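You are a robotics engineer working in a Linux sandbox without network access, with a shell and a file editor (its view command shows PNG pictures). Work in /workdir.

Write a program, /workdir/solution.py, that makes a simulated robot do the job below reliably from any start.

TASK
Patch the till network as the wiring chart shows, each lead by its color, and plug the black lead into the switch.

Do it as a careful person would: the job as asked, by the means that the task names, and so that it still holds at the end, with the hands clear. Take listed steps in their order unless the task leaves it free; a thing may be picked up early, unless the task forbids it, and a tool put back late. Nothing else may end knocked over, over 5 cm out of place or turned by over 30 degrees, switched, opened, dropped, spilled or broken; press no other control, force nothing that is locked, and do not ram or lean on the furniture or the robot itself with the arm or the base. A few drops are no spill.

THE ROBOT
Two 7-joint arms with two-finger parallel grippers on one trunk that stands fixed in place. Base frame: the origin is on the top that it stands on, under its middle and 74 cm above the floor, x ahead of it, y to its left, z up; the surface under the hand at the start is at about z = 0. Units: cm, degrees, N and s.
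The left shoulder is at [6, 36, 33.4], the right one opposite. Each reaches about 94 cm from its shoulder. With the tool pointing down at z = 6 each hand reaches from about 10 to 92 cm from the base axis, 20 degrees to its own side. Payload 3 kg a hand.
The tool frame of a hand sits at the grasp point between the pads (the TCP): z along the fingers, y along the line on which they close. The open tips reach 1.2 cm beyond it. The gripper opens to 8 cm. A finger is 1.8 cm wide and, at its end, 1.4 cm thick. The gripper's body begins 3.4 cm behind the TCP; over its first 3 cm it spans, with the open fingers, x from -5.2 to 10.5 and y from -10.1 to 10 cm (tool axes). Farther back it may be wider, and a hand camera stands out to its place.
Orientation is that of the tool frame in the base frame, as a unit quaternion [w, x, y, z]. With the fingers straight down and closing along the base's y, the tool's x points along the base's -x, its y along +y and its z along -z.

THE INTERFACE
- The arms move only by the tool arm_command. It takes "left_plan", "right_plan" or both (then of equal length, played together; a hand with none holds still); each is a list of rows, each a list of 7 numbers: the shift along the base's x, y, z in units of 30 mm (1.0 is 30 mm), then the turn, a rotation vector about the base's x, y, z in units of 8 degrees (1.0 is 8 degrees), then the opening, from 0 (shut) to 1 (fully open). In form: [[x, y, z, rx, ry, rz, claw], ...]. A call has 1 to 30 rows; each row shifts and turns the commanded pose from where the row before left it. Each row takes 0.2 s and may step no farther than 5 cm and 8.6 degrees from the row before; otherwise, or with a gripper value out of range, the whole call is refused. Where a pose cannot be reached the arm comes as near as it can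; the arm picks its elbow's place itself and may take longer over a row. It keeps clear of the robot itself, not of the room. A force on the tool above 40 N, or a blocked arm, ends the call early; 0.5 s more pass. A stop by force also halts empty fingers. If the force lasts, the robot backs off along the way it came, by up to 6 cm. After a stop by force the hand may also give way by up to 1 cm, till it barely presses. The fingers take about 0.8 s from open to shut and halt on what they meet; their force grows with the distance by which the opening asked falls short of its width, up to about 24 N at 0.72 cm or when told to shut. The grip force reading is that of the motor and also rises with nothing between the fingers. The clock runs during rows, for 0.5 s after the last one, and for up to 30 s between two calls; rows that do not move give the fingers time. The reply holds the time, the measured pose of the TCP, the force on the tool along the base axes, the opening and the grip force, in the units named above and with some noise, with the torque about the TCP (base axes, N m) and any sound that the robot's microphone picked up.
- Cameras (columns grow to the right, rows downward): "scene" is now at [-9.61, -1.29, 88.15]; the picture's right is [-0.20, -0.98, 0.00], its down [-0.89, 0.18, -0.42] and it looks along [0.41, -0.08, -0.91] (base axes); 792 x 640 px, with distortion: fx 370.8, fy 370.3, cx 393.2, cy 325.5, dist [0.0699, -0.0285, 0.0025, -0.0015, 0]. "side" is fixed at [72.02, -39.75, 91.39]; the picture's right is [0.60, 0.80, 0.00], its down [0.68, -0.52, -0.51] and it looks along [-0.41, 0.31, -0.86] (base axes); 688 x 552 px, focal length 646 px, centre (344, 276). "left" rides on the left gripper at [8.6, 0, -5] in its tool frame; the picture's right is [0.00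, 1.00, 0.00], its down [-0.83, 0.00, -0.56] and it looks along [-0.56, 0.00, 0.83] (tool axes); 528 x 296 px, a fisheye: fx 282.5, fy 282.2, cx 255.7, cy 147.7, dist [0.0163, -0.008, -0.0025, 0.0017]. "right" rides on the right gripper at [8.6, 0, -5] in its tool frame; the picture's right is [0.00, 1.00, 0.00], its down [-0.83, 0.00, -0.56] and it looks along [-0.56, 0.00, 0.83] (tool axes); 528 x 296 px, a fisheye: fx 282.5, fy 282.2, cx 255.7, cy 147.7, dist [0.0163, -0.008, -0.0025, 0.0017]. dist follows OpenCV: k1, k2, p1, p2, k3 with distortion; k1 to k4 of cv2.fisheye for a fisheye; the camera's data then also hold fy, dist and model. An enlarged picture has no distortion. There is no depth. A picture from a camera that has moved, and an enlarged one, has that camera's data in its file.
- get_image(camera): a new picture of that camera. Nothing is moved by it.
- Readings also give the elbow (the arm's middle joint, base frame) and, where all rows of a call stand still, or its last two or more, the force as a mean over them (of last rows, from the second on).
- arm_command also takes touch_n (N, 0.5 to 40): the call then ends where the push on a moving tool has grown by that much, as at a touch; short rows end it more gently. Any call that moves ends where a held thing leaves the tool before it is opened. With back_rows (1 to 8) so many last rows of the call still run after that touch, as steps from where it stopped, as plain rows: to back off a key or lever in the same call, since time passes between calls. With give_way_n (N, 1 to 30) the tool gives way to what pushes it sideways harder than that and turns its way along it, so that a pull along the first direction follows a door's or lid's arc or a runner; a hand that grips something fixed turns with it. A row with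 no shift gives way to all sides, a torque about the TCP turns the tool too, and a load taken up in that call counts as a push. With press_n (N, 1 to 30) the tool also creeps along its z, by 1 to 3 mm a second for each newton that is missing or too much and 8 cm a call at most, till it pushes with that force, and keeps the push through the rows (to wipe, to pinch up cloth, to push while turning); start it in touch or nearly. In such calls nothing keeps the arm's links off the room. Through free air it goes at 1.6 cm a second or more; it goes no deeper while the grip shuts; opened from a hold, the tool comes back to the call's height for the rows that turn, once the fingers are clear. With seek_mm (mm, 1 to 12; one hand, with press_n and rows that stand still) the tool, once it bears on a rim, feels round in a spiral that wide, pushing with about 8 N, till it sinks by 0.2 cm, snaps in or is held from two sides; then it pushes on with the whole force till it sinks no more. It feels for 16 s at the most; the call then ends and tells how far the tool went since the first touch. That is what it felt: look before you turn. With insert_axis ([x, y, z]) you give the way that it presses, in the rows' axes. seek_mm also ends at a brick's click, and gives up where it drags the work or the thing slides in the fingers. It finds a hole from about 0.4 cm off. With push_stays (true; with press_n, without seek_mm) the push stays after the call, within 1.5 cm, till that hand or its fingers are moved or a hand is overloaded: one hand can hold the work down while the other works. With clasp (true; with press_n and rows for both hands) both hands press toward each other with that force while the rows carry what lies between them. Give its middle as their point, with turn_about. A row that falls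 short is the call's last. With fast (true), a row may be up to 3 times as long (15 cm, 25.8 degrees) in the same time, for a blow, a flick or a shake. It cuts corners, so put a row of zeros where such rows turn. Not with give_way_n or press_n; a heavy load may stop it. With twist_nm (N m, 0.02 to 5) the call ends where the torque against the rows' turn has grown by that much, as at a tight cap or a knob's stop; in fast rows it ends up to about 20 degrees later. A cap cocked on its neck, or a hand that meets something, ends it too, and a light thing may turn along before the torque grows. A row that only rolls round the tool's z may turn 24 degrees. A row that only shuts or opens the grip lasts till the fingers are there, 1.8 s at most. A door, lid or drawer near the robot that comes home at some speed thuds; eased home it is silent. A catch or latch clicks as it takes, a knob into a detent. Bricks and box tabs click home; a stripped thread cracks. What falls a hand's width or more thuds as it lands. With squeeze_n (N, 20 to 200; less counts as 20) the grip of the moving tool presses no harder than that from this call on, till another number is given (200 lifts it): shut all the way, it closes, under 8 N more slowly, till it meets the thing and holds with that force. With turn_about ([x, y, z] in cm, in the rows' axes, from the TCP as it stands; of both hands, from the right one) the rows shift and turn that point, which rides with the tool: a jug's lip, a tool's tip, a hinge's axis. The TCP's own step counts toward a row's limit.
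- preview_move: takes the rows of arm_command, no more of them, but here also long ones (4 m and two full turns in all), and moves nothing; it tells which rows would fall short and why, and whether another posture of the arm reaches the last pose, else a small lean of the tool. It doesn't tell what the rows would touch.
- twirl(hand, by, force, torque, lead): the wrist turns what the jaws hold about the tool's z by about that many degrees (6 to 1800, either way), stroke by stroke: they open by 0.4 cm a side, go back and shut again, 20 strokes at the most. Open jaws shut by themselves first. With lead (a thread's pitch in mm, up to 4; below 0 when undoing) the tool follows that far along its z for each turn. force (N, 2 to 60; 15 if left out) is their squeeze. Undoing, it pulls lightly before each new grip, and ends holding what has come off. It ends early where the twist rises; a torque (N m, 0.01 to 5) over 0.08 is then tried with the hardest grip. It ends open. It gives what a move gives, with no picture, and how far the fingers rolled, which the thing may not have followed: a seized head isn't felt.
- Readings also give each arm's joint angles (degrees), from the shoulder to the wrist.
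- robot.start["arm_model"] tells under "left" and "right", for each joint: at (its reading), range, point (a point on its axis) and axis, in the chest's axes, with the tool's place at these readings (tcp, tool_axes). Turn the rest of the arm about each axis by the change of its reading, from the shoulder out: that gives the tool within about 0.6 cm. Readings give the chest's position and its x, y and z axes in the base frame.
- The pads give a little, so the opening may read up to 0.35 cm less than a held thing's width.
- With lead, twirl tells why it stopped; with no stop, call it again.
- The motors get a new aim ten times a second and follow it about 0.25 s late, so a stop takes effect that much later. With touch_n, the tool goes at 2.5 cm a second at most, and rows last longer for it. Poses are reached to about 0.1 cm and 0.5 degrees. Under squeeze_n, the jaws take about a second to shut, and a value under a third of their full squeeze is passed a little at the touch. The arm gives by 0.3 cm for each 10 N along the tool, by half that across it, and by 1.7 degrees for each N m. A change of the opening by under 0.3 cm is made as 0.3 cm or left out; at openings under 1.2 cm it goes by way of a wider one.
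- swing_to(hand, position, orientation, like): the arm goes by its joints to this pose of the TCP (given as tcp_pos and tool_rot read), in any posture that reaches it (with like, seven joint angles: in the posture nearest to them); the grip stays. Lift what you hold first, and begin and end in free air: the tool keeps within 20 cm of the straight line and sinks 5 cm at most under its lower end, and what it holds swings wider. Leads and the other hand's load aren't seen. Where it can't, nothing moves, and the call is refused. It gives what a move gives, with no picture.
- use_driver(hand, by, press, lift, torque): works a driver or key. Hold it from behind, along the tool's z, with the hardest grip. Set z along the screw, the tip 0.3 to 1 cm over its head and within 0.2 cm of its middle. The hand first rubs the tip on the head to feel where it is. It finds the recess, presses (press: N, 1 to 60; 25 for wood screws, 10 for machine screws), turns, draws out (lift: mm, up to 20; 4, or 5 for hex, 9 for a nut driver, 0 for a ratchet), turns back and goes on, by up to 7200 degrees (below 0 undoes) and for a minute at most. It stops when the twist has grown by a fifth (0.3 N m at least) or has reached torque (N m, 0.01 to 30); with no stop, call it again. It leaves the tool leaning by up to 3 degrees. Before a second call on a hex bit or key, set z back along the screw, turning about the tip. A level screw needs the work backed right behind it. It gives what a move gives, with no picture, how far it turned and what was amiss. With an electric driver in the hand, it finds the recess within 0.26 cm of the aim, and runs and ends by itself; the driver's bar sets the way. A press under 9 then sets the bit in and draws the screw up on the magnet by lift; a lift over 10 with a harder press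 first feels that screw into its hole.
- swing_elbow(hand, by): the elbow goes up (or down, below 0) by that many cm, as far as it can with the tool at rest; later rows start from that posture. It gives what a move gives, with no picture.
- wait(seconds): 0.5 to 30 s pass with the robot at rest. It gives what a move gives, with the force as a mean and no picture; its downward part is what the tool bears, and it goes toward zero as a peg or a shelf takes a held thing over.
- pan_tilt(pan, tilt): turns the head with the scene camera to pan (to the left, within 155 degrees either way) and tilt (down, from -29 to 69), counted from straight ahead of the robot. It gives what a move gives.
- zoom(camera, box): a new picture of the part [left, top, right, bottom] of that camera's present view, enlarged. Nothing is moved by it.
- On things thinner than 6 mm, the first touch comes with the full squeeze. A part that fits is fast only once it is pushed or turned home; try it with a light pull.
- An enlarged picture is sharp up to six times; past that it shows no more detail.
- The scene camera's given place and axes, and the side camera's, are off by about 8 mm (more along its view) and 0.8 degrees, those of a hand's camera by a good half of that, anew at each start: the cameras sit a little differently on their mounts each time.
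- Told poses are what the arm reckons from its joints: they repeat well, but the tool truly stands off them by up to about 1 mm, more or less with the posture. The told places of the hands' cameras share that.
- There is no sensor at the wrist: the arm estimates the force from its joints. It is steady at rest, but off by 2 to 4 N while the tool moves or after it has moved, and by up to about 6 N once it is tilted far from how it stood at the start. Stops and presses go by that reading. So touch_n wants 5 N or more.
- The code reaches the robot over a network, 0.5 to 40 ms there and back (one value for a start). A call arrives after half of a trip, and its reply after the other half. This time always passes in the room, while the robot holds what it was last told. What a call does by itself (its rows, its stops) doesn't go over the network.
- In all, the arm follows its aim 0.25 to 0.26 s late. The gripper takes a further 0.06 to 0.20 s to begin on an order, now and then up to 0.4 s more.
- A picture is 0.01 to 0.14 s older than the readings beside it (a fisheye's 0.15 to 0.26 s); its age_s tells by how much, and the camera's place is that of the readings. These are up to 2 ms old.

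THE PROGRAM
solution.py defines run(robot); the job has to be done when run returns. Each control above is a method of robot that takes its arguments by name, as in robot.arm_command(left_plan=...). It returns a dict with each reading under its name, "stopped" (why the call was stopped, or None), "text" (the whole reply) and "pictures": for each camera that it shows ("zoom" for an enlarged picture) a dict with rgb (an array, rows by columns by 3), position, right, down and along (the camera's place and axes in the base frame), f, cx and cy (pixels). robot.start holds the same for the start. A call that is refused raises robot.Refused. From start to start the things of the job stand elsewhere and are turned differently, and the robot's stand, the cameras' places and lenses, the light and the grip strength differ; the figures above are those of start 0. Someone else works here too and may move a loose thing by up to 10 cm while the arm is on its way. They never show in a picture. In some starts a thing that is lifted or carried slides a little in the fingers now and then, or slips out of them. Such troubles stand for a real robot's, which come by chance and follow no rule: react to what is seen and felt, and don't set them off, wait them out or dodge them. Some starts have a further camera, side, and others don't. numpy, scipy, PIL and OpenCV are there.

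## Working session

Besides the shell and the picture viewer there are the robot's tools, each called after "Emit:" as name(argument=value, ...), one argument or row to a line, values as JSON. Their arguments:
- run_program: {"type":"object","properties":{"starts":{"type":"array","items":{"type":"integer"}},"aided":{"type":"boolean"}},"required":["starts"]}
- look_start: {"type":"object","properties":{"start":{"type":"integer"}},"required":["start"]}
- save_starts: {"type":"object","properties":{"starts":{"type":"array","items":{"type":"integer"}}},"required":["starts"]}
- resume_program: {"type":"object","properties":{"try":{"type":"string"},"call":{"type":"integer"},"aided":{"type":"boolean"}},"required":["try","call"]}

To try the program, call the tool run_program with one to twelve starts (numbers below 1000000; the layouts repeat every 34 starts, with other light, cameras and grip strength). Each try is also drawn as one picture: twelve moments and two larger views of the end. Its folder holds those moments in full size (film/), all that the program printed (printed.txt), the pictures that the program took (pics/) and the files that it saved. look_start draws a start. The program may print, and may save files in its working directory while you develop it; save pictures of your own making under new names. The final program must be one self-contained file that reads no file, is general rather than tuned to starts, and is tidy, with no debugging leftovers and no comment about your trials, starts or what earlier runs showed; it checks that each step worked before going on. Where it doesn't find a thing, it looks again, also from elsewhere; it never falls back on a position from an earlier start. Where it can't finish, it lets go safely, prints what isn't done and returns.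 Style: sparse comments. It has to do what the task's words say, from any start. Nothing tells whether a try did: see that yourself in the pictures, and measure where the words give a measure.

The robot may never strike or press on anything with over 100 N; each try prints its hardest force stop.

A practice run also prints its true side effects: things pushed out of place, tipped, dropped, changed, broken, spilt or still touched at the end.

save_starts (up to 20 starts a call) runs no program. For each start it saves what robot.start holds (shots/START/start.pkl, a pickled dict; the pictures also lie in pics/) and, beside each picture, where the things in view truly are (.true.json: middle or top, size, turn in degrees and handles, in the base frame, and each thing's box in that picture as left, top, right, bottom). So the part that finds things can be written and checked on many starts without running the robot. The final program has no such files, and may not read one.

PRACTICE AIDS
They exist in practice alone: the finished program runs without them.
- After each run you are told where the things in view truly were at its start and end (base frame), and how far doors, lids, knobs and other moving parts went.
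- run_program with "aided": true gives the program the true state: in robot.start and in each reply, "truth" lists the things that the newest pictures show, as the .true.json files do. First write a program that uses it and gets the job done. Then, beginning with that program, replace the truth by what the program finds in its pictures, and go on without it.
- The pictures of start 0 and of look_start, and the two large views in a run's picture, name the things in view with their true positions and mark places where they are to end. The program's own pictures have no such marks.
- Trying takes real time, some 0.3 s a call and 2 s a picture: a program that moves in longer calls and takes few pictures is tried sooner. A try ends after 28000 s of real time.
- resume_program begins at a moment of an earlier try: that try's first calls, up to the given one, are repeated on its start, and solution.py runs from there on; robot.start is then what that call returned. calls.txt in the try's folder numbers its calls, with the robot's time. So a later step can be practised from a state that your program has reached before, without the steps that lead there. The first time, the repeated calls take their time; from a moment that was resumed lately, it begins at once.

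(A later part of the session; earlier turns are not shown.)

Emit:
run_program(
  starts=[1020,1021,1022,1023,1024,1025,1026,1027,1028,1029,1030,1031],
)

```text
start 1020: the program ran to its end; ended at 574 s after 317 calls; force stops 0; side effects: none; picture: runs/037_start1020/film.png
truly, at the start (base frame, cm): yellow patch lead middle [21.3, -5.8, 0.3]; yellow plug middle [16.1, 17.5, 0.7], turned 12.0 degrees; yellow plug middle [26.3, -29.2, 0.7], turned -168.0 degrees; green patch lead middle [30.0, 5.2, 0.5]; green plug middle [23.3, 28.1, 0.7], turned 14.0 degrees; green plug middle [35.1, -18.1, 0.7], turned -174.0 degrees; red patch lead middle [28.3, -1.2, 0.3]; red plug middle [32.5, 21.9, 0.7], turned -24.0 degrees; red plug middle [30.3, -24.9, 0.7], turned -169.0 degrees; black power lead middle [30.1, -41.8, 0.6]; black plug middle [30.6, -37.1, 0.7], turned -62.0 degrees; wiring chart middle [61.6, -11.8, 13.3], turned -88.0 degrees; faucet lever middle [38.6, -50.2, 0.8], turned 0.0 degrees; red valve cartridge middle [35.8, -58.0, 2.7], turned -70.0 degrees; chrome spout nut middle [43.6, -58.0, 0.6], turned -90.0 degrees; blue index button middle [28.0, -58.0, 0.6], turned -90.0 degrees
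truly, at the end (base frame, cm): yellow patch lead middle [29.5, 0.4, 2.2]; yellow plug middle [38.8, 17.1, 3.4], turned -88.0 degrees; yellow plug middle [38.9, -15.7, 3.4], turned -90.0 degrees; green patch lead middle [29.5, 5.8, 1.2]; green plug middle [38.8, 12.6, 3.4], turned -88.0 degrees; green plug middle [38.9, -7.3, 3.4], turned -92.0 degrees; red patch lead middle [34.1, -1.0, 3.4]; red plug middle [38.9, 8.3, 3.4], turned -92.0 degrees; red plug middle [38.8, -19.8, 3.4], turned -93.0 degrees; black power lead middle [31.1, -31.7, 1.5]; black plug middle [38.7, -25.7, 3.4], turned -90.0 degrees; red valve cartridge middle [35.8, -58.0, 2.7], turned -70.0 degrees; chrome valve cover middle [43.6, -65.5, 1.6], turned -90.0 degrees; bonnet nut middle [35.8, -65.5, 0.8], turned -90.0 degrees; rubber valve seat middle [28.0, -65.5, 0.8], turned -90.0 degrees; blue index button middle [28.0, -58.0, 0.6], turned -90.0 degrees
All leads are plugged in as the chart shows.

start 1021: the program ran to its end; ended at 467 s after 271 calls; force stops 0; side effects: none; picture: runs/037_start1021/film.png
truly, at the start (base frame, cm): yellow patch lead middle [25.6, 8.4, 0.3]; yellow plug middle [24.4, 32.3, 0.7], turned 3.0 degrees; yellow plug middle [26.7, -15.5, 0.7], turned -177.0 degrees; green patch lead middle [22.2, -3.6, 0.3]; green plug middle [20.2, 20.2, 0.7], turned 4.0 degrees; green plug middle [24.0, -27.4, 0.7], turned -176.0 degrees; red patch lead middle [32.1, 8.9, 0.3]; red plug middle [31.2, 32.8, 0.7], turned 2.0 degrees; red plug middle [32.9, -14.9, 0.7], turned -178.0 degrees; black power lead middle [30.9, -32.9, 0.6]; black plug middle [36.4, -27.2, 0.7], turned -71.0 degrees; wiring chart middle [60.3, -0.5, 13.3], turned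 -90.0 degrees; faucet lever middle [38.6, -45.2, 0.8], turned 0.0 degrees; chrome spout nut middle [43.6, -53.0, 0.6], turned -90.0 degrees; red valve cartridge middle [35.8, -53.0, 2.7], turned -70.0 degrees; chrome valve cover middle [43.6, -60.5, 1.6], turned -90.0 degrees
truly, at the end (base frame, cm): yellow patch lead middle [29.5, 5.7, 2.1]; yellow plug middle [38.9, 22.1, 3.4], turned -90.0 degrees; yellow plug middle [38.9, -10.7, 3.4], turned -92.0 degrees; green patch lead middle [26.7, 7.2, 1.8]; green plug middle [38.9, 17.7, 3.4], turned -89.0 degrees; green plug middle [38.9, -2.3, 3.4], turned -90.0 degrees; red patch lead middle [28.1, -1.0, 1.5]; red plug middle [38.9, 13.3, 3.4], turned -89.0 degrees; red plug middle [38.9, -14.9, 3.4], turned -92.0 degrees; black power lead middle [31.1, -26.9, 1.4]; black plug middle [38.7, -20.7, 3.4], turned -90.0 degrees; chrome valve cover middle [43.6, -60.5, 1.6], turned -90.0 degrees; bonnet nut middle [35.8, -60.5, 0.8], turned -90.0 degrees; red valve cartridge middle [35.8, -53.0, 2.7], turned -70.0 degrees; rubber valve seat middle [28.0, -60.5, 0.8], turned -90.0 degrees; white bearing ring middle [26.0, -67.5, 0.4], turned -90.0 degrees
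truly, parts that move: line laser power switch turns from 0 (shut) to 50 (open) degrees: -0 at the start, -0 to -0 on the way, -0 at the end
All leads are plugged in as the chart shows.

start 1022: the program ran to its end; ended at 571 s after 321 calls; force stops 0; side effects: none; picture: runs/037_start1022/film.png
truly, at the start (base frame, cm): yellow patch lead middle [25.9, 3.6, 0.3]; yellow plug middle [27.5, 27.4, 0.7], turned -4.0 degrees; yellow plug middle [24.2, -20.3, 0.7], turned 176.0 degrees; green patch lead middle [19.9, -3.1, 0.3]; green plug middle [16.8, 20.6, 0.7], turned 7.0 degrees; green plug middle [22.9, -26.8, 0.7], turned -173.0 degrees; red patch lead middle [36.1, -6.2, 0.3]; red plug middle [33.5, 17.6, 0.7], turned 6.0 degrees; red plug middle [38.6, -29.9, 0.7], turned -174.0 degrees; black power lead middle [29.6, -40.9, 0.6]; black plug middle [30.9, -36.9, 0.7], turned -76.0 degrees; wiring chart middle [61.5, -7.6, 13.3], turned -91.0 degrees; faucet lever middle [38.6, -50.2, 0.8], turned 0.0 degrees; red valve cartridge middle [35.8, -58.0, 2.7], turned -70.0 degrees; chrome spout nut middle [43.6, -58.0, 0.6], turned -90.0 degrees; blue index button middle [28.0, -58.0, 0.6], turned -90.0 degrees
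truly, at the end (base frame, cm): yellow patch lead middle [29.5, 0.6, 2.0]; yellow plug middle [38.9, 17.1, 3.4], turned -89.0 degrees; yellow plug middle [38.9, -15.7, 3.4], turned -91.0 degrees; green patch lead middle [26.7, 2.2, 1.7]; green plug middle [38.9, 12.7, 3.4], turned -90.0 degrees; green plug middle [38.9, -7.3, 3.4], turned -90.0 degrees; red patch lead middle [28.2, -6.1, 1.5]; red plug middle [38.9, 8.3, 3.4], turned -89.0 degrees; red plug middle [38.9, -19.9, 3.4], turned -91.0 degrees; black power lead middle [31.1, -31.9, 1.5]; black plug middle [38.7, -25.7, 3.4], turned -90.0 degrees; red valve cartridge middle [35.8, -58.0, 2.7], turned -70.0 degrees; chrome valve cover middle [43.6, -65.5, 1.6], turned -90.0 degrees; bonnet nut middle [35.8, -65.5, 0.8], turned -90.0 degrees; rubber valve seat middle [28.0, -65.5, 0.8], turned -90.0 degrees; blue index button middle [28.0, -58.0, 0.6], turned -90.0 degrees
truly, parts that move: line laser power switch turns from 0 (shut) to 50 (open) degrees: -0 at the start, -0 to -0 on the way, -0 at the end
All leads are plugged in as the chart shows.

start 1023: the program ran to its end; ended at 631 s after 345 calls; force stops 0; side effects: none; picture: runs/037_start1023/film.png
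truly, at the start (base frame, cm): yellow patch lead middle [35.1, 15.2, 0.3]; yellow plug middle [33.4, 39.0, 0.7], turned 2.0 degrees; yellow plug middle [36.8, -8.6, 0.7], turned -176.0 degrees; green patch lead middle [21.5, 1.0, 0.3]; green plug middle [18.1, 24.6, 0.7], turned 8.0 degrees; green plug middle [24.7, -22.7, 0.7], turned -172.0 degrees; red patch lead middle [32.9, 6.8, 0.3]; red plug middle [35.5, 30.5, 0.7], turned -9.0 degrees; red plug middle [30.6, -17.0, 0.7], turned 175.0 degrees; black power lead middle [29.5, -28.1, 0.6]; black plug middle [32.6, -22.0, 0.7], turned -75.0 degrees; wiring chart middle [61.4, 2.0, 13.3], turned -90.0 degrees; faucet lever middle [38.6, -40.2, 0.8], turned 0.0 degrees; chrome spout nut middle [43.6, -48.0, 0.6], turned -90.0 degrees
truly, at the end (base frame, cm): yellow patch lead middle [29.6, 10.6, 1.6]; yellow plug middle [38.9, 27.1, 3.4], turned -89.0 degrees; yellow plug middle [38.9, -5.7, 3.4], turned -92.0 degrees; green patch lead middle [26.7, 12.3, 1.7]; green plug middle [38.9, 22.7, 3.4], turned -90.0 degrees; green plug middle [38.9, 2.7, 3.4], turned -90.0 degrees; red patch lead middle [29.7, 2.0, 2.0]; red plug middle [38.9, 18.3, 3.4], turned -89.0 degrees; red plug middle [38.9, -9.9, 3.4], turned -91.0 degrees; black power lead middle [31.1, -22.1, 1.4]; black plug middle [38.7, -15.7, 3.4], turned -90.0 degrees; chrome valve cover middle [43.6, -55.5, 1.6], turned -90.0 degrees; bonnet nut middle [35.8, -55.5, 0.8], turned -90.0 degrees; swing spout middle [24.5, -77.8, 3.5], turned 0.0 degrees; rubber valve seat middle [28.0, -55.5, 0.8], turned -90.0 degrees; white bearing ring middle [26.0, -62.5, 0.4], turned -90.0 degrees
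truly, parts that move: line laser power switch turns from 0 (shut) to 50 (open) degrees: -0 at the start, -0 to -0 on the way, -0 at the end
the red lead cannot be taken that way; looking again
All leads are plugged in as the chart shows.

start 1024: the program ran to its end; ended at 711 s after 367 calls; force stops 0; side effects: none; picture: runs/037_start1024/film.png
truly, at the start (base frame, cm): yellow patch lead middle [29.5, 22.8, 0.3]; yellow plug middle [28.5, 46.6, 0.7], turned 2.0 degrees; yellow plug middle [30.5, -1.1, 0.7], turned -178.0 degrees; green patch lead middle [9.2, -1.0, 0.3]; green plug middle [4.9, 22.5, 0.7], turned 10.0 degrees; green plug middle [13.3, -24.5, 0.7], turned -170.0 degrees; red patch lead middle [23.1, 6.2, 0.3]; red plug middle [23.6, 30.1, 0.7], turned -1.0 degrees; red plug middle [22.5, -17.7, 0.7], turned 179.0 degrees; black power lead middle [25.0, -25.8, 0.6]; black plug middle [27.1, -21.7, 0.7], turned -71.0 degrees; wiring chart middle [56.3, 10.6, 13.3], turned -90.0 degrees; faucet lever middle [33.6, -35.2, 0.8], turned 0.0 degrees; chrome spout nut middle [38.6, -43.0, 0.6], turned -90.0 degrees
truly, at the end (base frame, cm): yellow patch lead middle [24.7, 15.6, 1.6]; yellow plug middle [33.9, 32.1, 3.4], turned -90.0 degrees; yellow plug middle [33.9, -0.7, 3.4], turned -91.0 degrees; green patch lead middle [21.7, 17.1, 1.6]; green plug middle [33.9, 27.7, 3.4], turned -88.0 degrees; green plug middle [33.9, 7.7, 3.4], turned -90.0 degrees; red patch lead middle [23.8, 7.9, 1.5]; red plug middle [33.9, 23.3, 3.4], turned -90.0 degrees; red plug middle [33.9, -4.9, 3.4], turned -90.0 degrees; black power lead middle [26.1, -16.4, 1.6]; black plug middle [33.7, -10.7, 3.4], turned -90.0 degrees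; faucet leaflet middle [55.4, -73.0, 13.3], turned -90.0 degrees; chrome valve cover middle [38.6, -50.5, 1.6], turned -90.0 degrees; swing spout middle [19.5, -72.8, 3.5], turned 0.0 degrees; bonnet nut middle [30.8, -50.5, 0.8], turned -90.0 degrees; white bearing ring middle [21.0, -57.5, 0.4], turned -90.0 degrees
truly, parts that move: line laser power switch turns from 0 (shut) to 50 (open) degrees: -0 at the start, -0 to -0 on the way, -0 at the end
the yellow lead cannot be taken that way; looking again
All leads are plugged in as the chart shows.

start 1025: the program ran to its end; ended at 570 s after 306 calls; force stops 0; side effects: none; picture: runs/037_start1025/film.png
truly, at the start (base frame, cm): yellow patch lead middle [35.3, 16.3, 0.3]; yellow plug middle [36.7, 40.2, 0.7], turned -2.0 degrees; yellow plug middle [33.2, -7.6, 0.7], turned 175.0 degrees; green patch lead middle [19.2, -6.1, 0.3]; green plug middle [18.5, 17.8, 0.7], turned 2.0 degrees; green plug middle [19.8, -30.0, 0.7], turned -178.0 degrees; red patch lead middle [32.6, 9.7, 0.3]; red plug middle [34.7, 33.5, 0.7], turned -6.0 degrees; red plug middle [30.6, -14.2, 0.7], turned 174.0 degrees; black power lead middle [29.6, -30.6, 0.6]; black plug middle [30.6, -25.0, 0.7], turned -64.0 degrees; wiring chart middle [62.1, 5.6, 13.3], turned -89.0 degrees; chrome spout nut middle [43.6, -48.0, 0.6], turned -90.0 degrees; faucet lever middle [38.6, -40.2, 0.8], turned 0.0 degrees; red valve cartridge middle [35.8, -48.0, 2.7], turned -70.0 degrees; chrome valve cover middle [43.6, -55.5, 1.6], turned -90.0 degrees
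truly, at the end (base frame, cm): yellow patch lead middle [29.5, 10.5, 1.7]; yellow plug middle [38.9, 27.1, 3.4], turned -88.0 degrees; yellow plug middle [38.9, -5.7, 3.4], turned -92.0 degrees; green patch lead middle [26.7, 12.3, 1.7]; green plug middle [38.9, 22.7, 3.4], turned -90.0 degrees; green plug middle [38.9, 2.7, 3.4], turned -90.0 degrees; red patch lead middle [28.1, 4.1, 1.7]; red plug middle [38.9, 18.3, 3.4], turned -90.0 degrees; red plug middle [38.8, -9.9, 3.4], turned -91.0 degrees; black power lead middle [31.1, -21.7, 1.5]; black plug middle [38.7, -15.7, 3.4], turned -90.0 degrees; chrome valve cover middle [43.6, -55.5, 1.6], turned -90.0 degrees; bonnet nut middle [35.8, -55.5, 0.8], turned -90.0 degrees; swing spout middle [24.5, -77.8, 3.5], turned 0.0 degrees; rubber valve seat middle [28.0, -55.5, 0.8], turned -90.0 degrees; white bearing ring middle [26.0, -62.5, 0.4], turned -90.0 degrees
truly, parts that move: line laser power switch turns from 0 (shut) to 50 (open) degrees: -0 at the start, -0 to -0 on the way, -0 at the end
the yellow lead cannot be taken that way; looking again
the yellow lead cannot be taken that way; looking again
All leads are plugged in as the chart shows.

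start 1026: the program ran to its end; ended at 466 s after 267 calls; force stops 0; side effects: none; picture: runs/037_start1026/film.png
truly, at the start (base frame, cm): yellow patch lead middle [31.6, 16.0, 0.5]; yellow plug middle [26.7, 39.4, 0.7], turned 10.0 degrees; yellow plug middle [34.1, -7.7, 0.7], turned 180.0 degrees; green patch lead middle [21.6, 6.2, 0.3]; green plug middle [24.0, 30.0, 0.7], turned -6.0 degrees; green plug middle [19.1, -17.5, 0.7], turned 174.0 degrees; red patch lead middle [32.4, 11.0, 0.3]; red plug middle [32.6, 34.2, 0.7], turned 14.0 degrees; red plug middle [27.6, -12.2, 0.7], turned 170.0 degrees; black power lead middle [31.0, -27.4, 0.6]; black plug middle [36.8, -21.7, 0.7], turned -72.0 degrees; wiring chart middle [60.9, 0.2, 13.3], turned -88.0 degrees; faucet lever middle [38.6, -40.2, 0.8], turned 0.0 degrees; chrome spout nut middle [43.6, -48.0, 0.6], turned -90.0 degrees
truly, at the end (base frame, cm): yellow patch lead middle [29.6, 10.4, 1.7]; yellow plug middle [38.9, 27.1, 3.4], turned -88.0 degrees; yellow plug middle [38.9, -5.7, 3.4], turned -90.0 degrees; green patch lead middle [26.8, 12.1, 1.7]; green plug middle [38.9, 22.7, 3.4], turned -90.0 degrees; green plug middle [38.9, 2.7, 3.4], turned -90.0 degrees; red patch lead middle [28.2, 4.0, 1.6]; red plug middle [38.9, 18.3, 3.4], turned -90.0 degrees; red plug middle [38.9, -9.9, 3.4], turned -90.0 degrees; black power lead middle [31.1, -22.0, 1.3]; black plug middle [38.7, -15.7, 3.4], turned -90.0 degrees; chrome valve cover middle [43.6, -55.5, 1.6], turned -90.0 degrees; bonnet nut middle [35.8, -55.5, 0.8], turned -90.0 degrees; swing spout middle [24.5, -77.8, 3.5], turned 0.0 degrees; rubber valve seat middle [28.0, -55.5, 0.8], turned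 -90.0 degrees; white bearing ring middle [26.0, -62.5, 0.4], turned -90.0 degrees
truly, parts that move: line laser power switch turns from 0 (shut) to 50 (open) degrees: -0 at the start, -0 to -0 on the way, -0 at the end
All leads are plugged in as the chart shows.

start 1027: the program ran to its end; ended at 710 s after 396 calls; force stops 0; side effects: none; picture: runs/037_start1027/film.png
truly, at the start (base frame, cm): yellow patch lead middle [32.3, -29.1, 0.3]; yellow plug middle [17.5, -10.4, 0.7], turned 38.0 degrees; yellow plug middle [47.2, -47.9, 0.7], turned -141.0 degrees; green patch lead middle [24.1, -23.3, 0.4]; green plug middle [7.0, -6.6, 0.7], turned 44.0 degrees; green plug middle [42.1, -39.0, 0.7], turned -125.0 degrees; red patch lead middle [30.4, -11.0, 0.3]; red plug middle [11.8, 4.0, 0.7], turned 51.0 degrees; red plug middle [49.0, -26.0, 0.7], turned -129.0 degrees; black power lead middle [54.0, -40.0, 0.6]; black plug middle [52.6, -32.1, 0.7], turned -30.0 degrees; wiring chart middle [56.3, 3.0, 13.3], turned -43.0 degrees
truly, at the end (base frame, cm): yellow patch lead middle [27.2, -13.8, 1.7]; yellow plug middle [22.5, 4.2, 3.4], turned -43.0 degrees; yellow plug middle [45.6, -18.9, 3.4], turned -47.0 degrees; green patch lead middle [24.5, -14.9, 1.7]; green plug middle [25.6, 1.1, 3.4], turned -45.0 degrees; green plug middle [39.7, -13.0, 3.4], turned -45.0 degrees; red patch lead middle [33.7, -17.5, 3.2]; red plug middle [28.7, -2.1, 3.4], turned -43.0 degrees; red plug middle [48.6, -21.9, 3.4], turned -47.0 degrees; black power lead middle [51.7, -35.9, 1.3]; black plug middle [52.6, -26.1, 3.4], turned -45.0 degrees
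the yellow lead cannot be taken that way; looking again
it found no way there; nothing moved; looking again
the yellow plug does not go into PORT 3; looking again
the left arm cannot get there; looking again
the left arm cannot get there; looking again
All leads are plugged in as the chart shows.

start 1028: the program ran to its end; ended at 569 s after 318 calls; force stops 0; side effects: none; picture: runs/037_start1028/film.png
truly, at the start (base frame, cm): yellow patch lead middle [18.7, 30.4, 0.3]; yellow plug middle [19.1, 54.3, 0.7], turned -1.0 degrees; yellow plug middle [18.2, 6.5, 0.7], turned 179.0 degrees; green patch lead middle [21.1, 36.9, 0.3]; green plug middle [20.3, 60.8, 0.7], turned 2.0 degrees; green plug middle [21.7, 13.0, 0.7], turned -178.0 degrees; red patch lead middle [35.2, 44.1, 0.3]; red plug middle [32.9, 67.9, 0.7], turned 5.0 degrees; red plug middle [37.4, 20.3, 0.7], turned -175.0 degrees; black power lead middle [30.8, -0.4, 0.6]; black plug middle [34.7, 3.7, 0.7], turned -71.0 degrees; wiring chart middle [61.6, 30.8, 13.3], turned -89.0 degrees; faucet lever middle [38.6, -10.2, 0.8], turned 0.0 degrees; chrome spout nut middle [43.6, -18.0, 0.6], turned -90.0 degrees; red valve cartridge middle [35.8, -18.0, 2.7], turned -70.0 degrees; chrome valve cover middle [43.6, -25.5, 1.6], turned -90.0 degrees
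truly, at the end (base frame, cm): yellow patch lead middle [29.4, 40.7, 2.4]; yellow plug middle [38.9, 57.1, 3.4], turned -90.0 degrees; yellow plug middle [38.9, 24.3, 3.4], turned -92.0 degrees; green patch lead middle [26.8, 42.3, 1.5]; green plug middle [38.9, 52.7, 3.4], turned -90.0 degrees; green plug middle [38.9, 32.7, 3.4], turned -90.0 degrees; red patch lead middle [28.2, 34.0, 1.6]; red plug middle [38.9, 48.3, 3.4], turned -90.0 degrees; red plug middle [38.9, 20.1, 3.4], turned -90.0 degrees; black power lead middle [31.1, 8.5, 1.4]; black plug middle [38.7, 14.3, 3.4], turned -90.0 degrees; blue valve cartridge middle [35.8, -70.5, 2.7], turned -120.0 degrees; chrome valve cover middle [43.6, -78.0, 1.6], turned -90.0 degrees; swing spout middle [24.5, -47.8, 3.5], turned 0.0 degrees; faucet leaflet middle [60.4, -48.0, 13.3], turned -90.0 degrees; faucet lever middle [38.6, -85.8, 0.8], turned 0.0 degrees
truly, parts that move: line laser power switch turns from 0 (shut) to 50 (open) degrees: -0 at the start, -0 to -0 on the way, -0 at the end
All leads are plugged in as the chart shows.

start 1029: the program ran to its end; ended at 580 s after 328 calls; force stops 0; side effects: none; picture: runs/037_start1029/film.png
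truly, at the start (base frame, cm): yellow patch lead middle [28.3, 5.1, 0.3]; yellow plug middle [32.6, 28.5, 0.7], turned -5.0 degrees; yellow plug middle [22.5, -18.0, 0.7], turned 170.0 degrees; green patch lead middle [30.9, -6.8, 0.5]; green plug middle [27.7, 16.7, 0.8], turned 13.0 degrees; green plug middle [32.2, -30.6, 0.7], turned -176.0 degrees; red patch lead middle [29.8, 14.4, 0.4]; red plug middle [30.5, 38.3, 0.7], turned -1.0 degrees; red plug middle [27.1, -9.3, 0.7], turned 170.0 degrees; black power lead middle [25.7, -29.4, 0.6]; black plug middle [30.4, -25.0, 0.8], turned -72.0 degrees; wiring chart middle [55.6, -5.5, 13.3], turned -89.0 degrees; chrome spout nut middle [38.6, -48.0, 0.6], turned -90.0 degrees; faucet lever middle [33.6, -40.2, 0.8], turned 0.0 degrees; chrome valve cover middle [38.6, -55.5, 1.6], turned -90.0 degrees; red valve cartridge middle [30.8, -48.0, 2.7], turned -70.0 degrees
truly, at the end (base frame, cm): yellow patch lead middle [24.4, 10.4, 1.7]; yellow plug middle [33.9, 27.0, 3.4], turned -88.0 degrees; yellow plug middle [33.9, -5.7, 3.4], turned -92.0 degrees; green patch lead middle [23.5, 10.9, 1.9]; green plug middle [33.9, 22.7, 3.4], turned -91.0 degrees; green plug middle [33.9, 2.7, 3.4], turned -89.0 degrees; red patch lead middle [24.1, 2.9, 1.8]; red plug middle [33.9, 18.3, 3.4], turned -90.0 degrees; red plug middle [33.9, -9.9, 3.4], turned -89.0 degrees; black power lead middle [26.0, -21.3, 1.3]; black plug middle [33.7, -15.7, 3.4], turned -90.0 degrees; chrome valve cover middle [38.6, -55.5, 1.6], turned -90.0 degrees; bonnet nut middle [30.8, -55.5, 0.8], turned -90.0 degrees; faucet leaflet middle [55.4, -78.0, 13.3], turned -90.0 degrees; red valve cartridge middle [30.8, -48.0, 2.7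], turned -70.0 degrees; rubber valve seat middle [23.0, -55.5, 0.8], turned -90.0 degrees
the red lead cannot be taken that way; looking again
All leads are plugged in as the chart shows.

start 1030: the program ran to its end; ended at 745 s after 413 calls; force stops 0; side effects: none; picture: runs/037_start1030/film.png
truly, at the start (base frame, cm): yellow patch lead middle [22.5, 1.0, 0.4]; yellow plug middle [28.6, 24.1, 0.7], turned -20.0 degrees; yellow plug middle [17.9, -22.5, 0.7], turned 169.0 degrees; green patch lead middle [25.1, -6.1, 0.3]; green plug middle [29.5, 17.4, 0.7], turned -14.0 degrees; green plug middle [21.1, -29.6, 0.7], turned 171.0 degrees; red patch lead middle [29.6, 6.5, 0.3]; red plug middle [24.1, 29.7, 0.7], turned 11.0 degrees; red plug middle [35.2, -16.8, 0.7], turned -167.0 degrees; black power lead middle [31.0, -29.5, 0.6]; black plug middle [35.8, -25.3, 0.7], turned -73.0 degrees; wiring chart middle [60.6, 4.7, 13.3], turned -91.0 degrees; chrome spout nut middle [43.6, -48.0, 0.6], turned -90.0 degrees; faucet lever middle [38.6, -40.2, 0.8], turned 0.0 degrees; chrome valve cover middle [43.6, -55.5, 1.6], turned -90.0 degrees; red valve cartridge middle [35.8, -48.0, 2.7], turned -70.0 degrees
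truly, at the end (base frame, cm): yellow patch lead middle [29.6, 10.6, 1.7]; yellow plug middle [38.9, 27.1, 3.4], turned -89.0 degrees; yellow plug middle [38.9, -5.7, 3.4], turned -92.0 degrees; green patch lead middle [26.7, 12.3, 1.7]; green plug middle [38.9, 22.7, 3.4], turned -90.0 degrees; green plug middle [38.9, 2.7, 3.4], turned -90.0 degrees; red patch lead middle [28.1, 3.9, 1.6]; red plug middle [38.9, 18.3, 3.4], turned -88.0 degrees; red plug middle [38.9, -9.9, 3.4], turned -90.0 degrees; black power lead middle [31.1, -21.5, 1.3]; black plug middle [38.7, -15.7, 3.4], turned -90.0 degrees; chrome valve cover middle [43.6, -55.5, 1.6], turned -90.0 degrees; bonnet nut middle [35.8, -55.5, 0.8], turned -90.0 degrees; swing spout middle [24.5, -77.8, 3.5], turned 0.0 degrees; rubber valve seat middle [28.0, -55.5, 0.8], turned -90.0 degrees; white bearing ring middle [26.0, -62.5, 0.4], turned -90.0 degrees
truly, parts that move: line laser power switch turns from 0 (shut) to 50 (open) degrees: -0 at the start, -0 to -0 on the way, -0 at the end
the green lead cannot be taken that way; looking again
All leads are plugged in as the chart shows.

start 1031: the program ran to its end; ended at 638 s after 360 calls; force stops 0; side effects: none; picture: runs/037_start1031/film.png
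truly, at the start (base frame, cm): yellow patch lead middle [25.6, 8.4, 0.3]; yellow plug middle [25.6, 32.3, 0.7], turned 0.0 degrees; yellow plug middle [25.6, -15.5, 0.7], turned 180.0 degrees; green patch lead middle [20.0, -5.1, 0.3]; green plug middle [22.4, 18.7, 0.7], turned -6.0 degrees; green plug middle [17.5, -28.9, 0.7], turned 174.0 degrees; red patch lead middle [38.0, 4.2, 0.3]; red plug middle [37.3, 28.0, 0.7], turned 2.0 degrees; red plug middle [38.7, -19.7, 0.7], turned -178.0 degrees; black power lead middle [29.8, -30.7, 0.6]; black plug middle [31.7, -26.0, 0.7], turned -68.0 degrees; wiring chart middle [61.7, 0.5, 13.3], turned -89.0 degrees; chrome spout nut middle [43.6, -48.0, 0.6], turned -90.0 degrees; faucet lever middle [38.6, -40.2, 0.8], turned 0.0 degrees; red valve cartridge middle [35.8, -48.0, 2.7], turned -70.0 degrees; chrome valve cover middle [43.6, -55.5, 1.6], turned -90.0 degrees
truly, at the end (base frame, cm): yellow patch lead middle [29.5, 10.7, 2.1]; yellow plug middle [38.9, 27.1, 3.4], turned -89.0 degrees; yellow plug middle [38.9, -5.7, 3.4], turned -92.0 degrees; green patch lead middle [26.7, 12.3, 1.8]; green plug middle [38.9, 22.7, 3.4], turned -90.0 degrees; green plug middle [38.9, 2.7, 3.4], turned -91.0 degrees; red patch lead middle [28.2, 3.9, 1.6]; red plug middle [38.9, 18.3, 3.4], turned -90.0 degrees; red plug middle [38.9, -9.9, 3.4], turned -90.0 degrees; black power lead middle [31.1, -21.6, 1.2]; black plug middle [38.7, -15.7, 3.3], turned -91.0 degrees; chrome valve cover middle [43.6, -55.5, 1.6], turned -90.0 degrees; bonnet nut middle [35.8, -55.5, 0.8], turned -90.0 degrees; swing spout middle [24.5, -77.8, 3.5], turned 0.0 degrees; rubber valve seat middle [28.0, -55.5, 0.8], turned -90.0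 degrees; white bearing ring middle [26.0, -62.5, 0.4], turned -90.0 degrees
truly, parts that move: line laser power switch turns from 0 (shut) to 50 (open) degrees: -0 at the start, -0 to -0 on the way, -0 at the end
the left arm did not arrive (out of reach); looking again
All leads are plugged in as the chart shows.
```

View /workdir/runs/037_start1020/film.png

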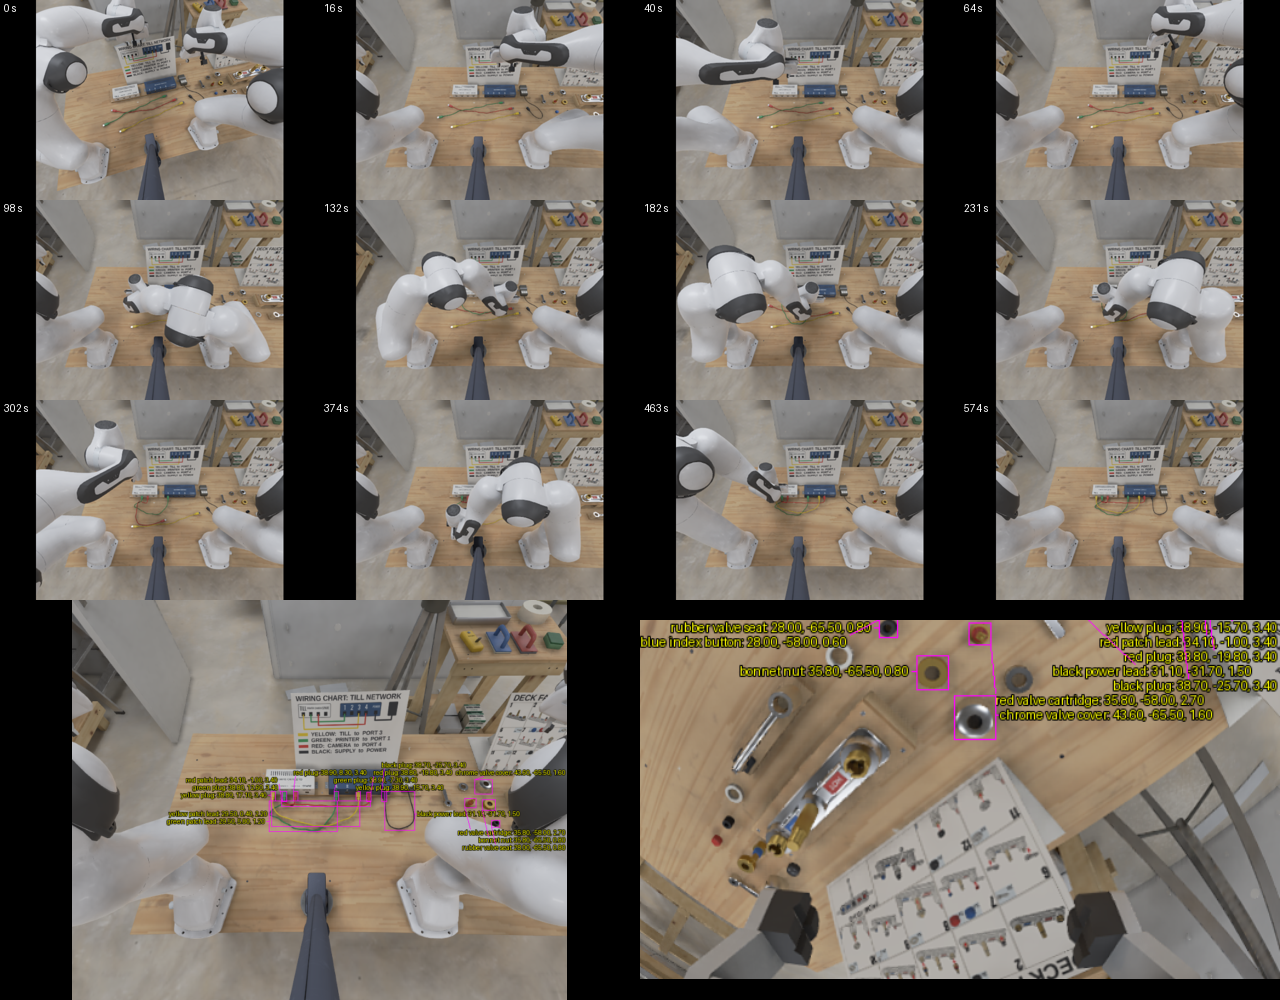

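```bash
cd /workdir; sed -n '80,84p' runs/037_start1020/calls.txt | cut -c1-220; grep -il "thud\|left the tool" runs/037_*/calls.txt runs/037_*/printed.txt; ls runs/037_start1020
```

```text
80 128.8 s preview_move
81 129.8 s arm_command
82 131.6 s arm_command
83 131.6 s preview_move
84 137.3 s arm_command
calls.txt
film
film.png
pics
printed.txt
solution.py
```

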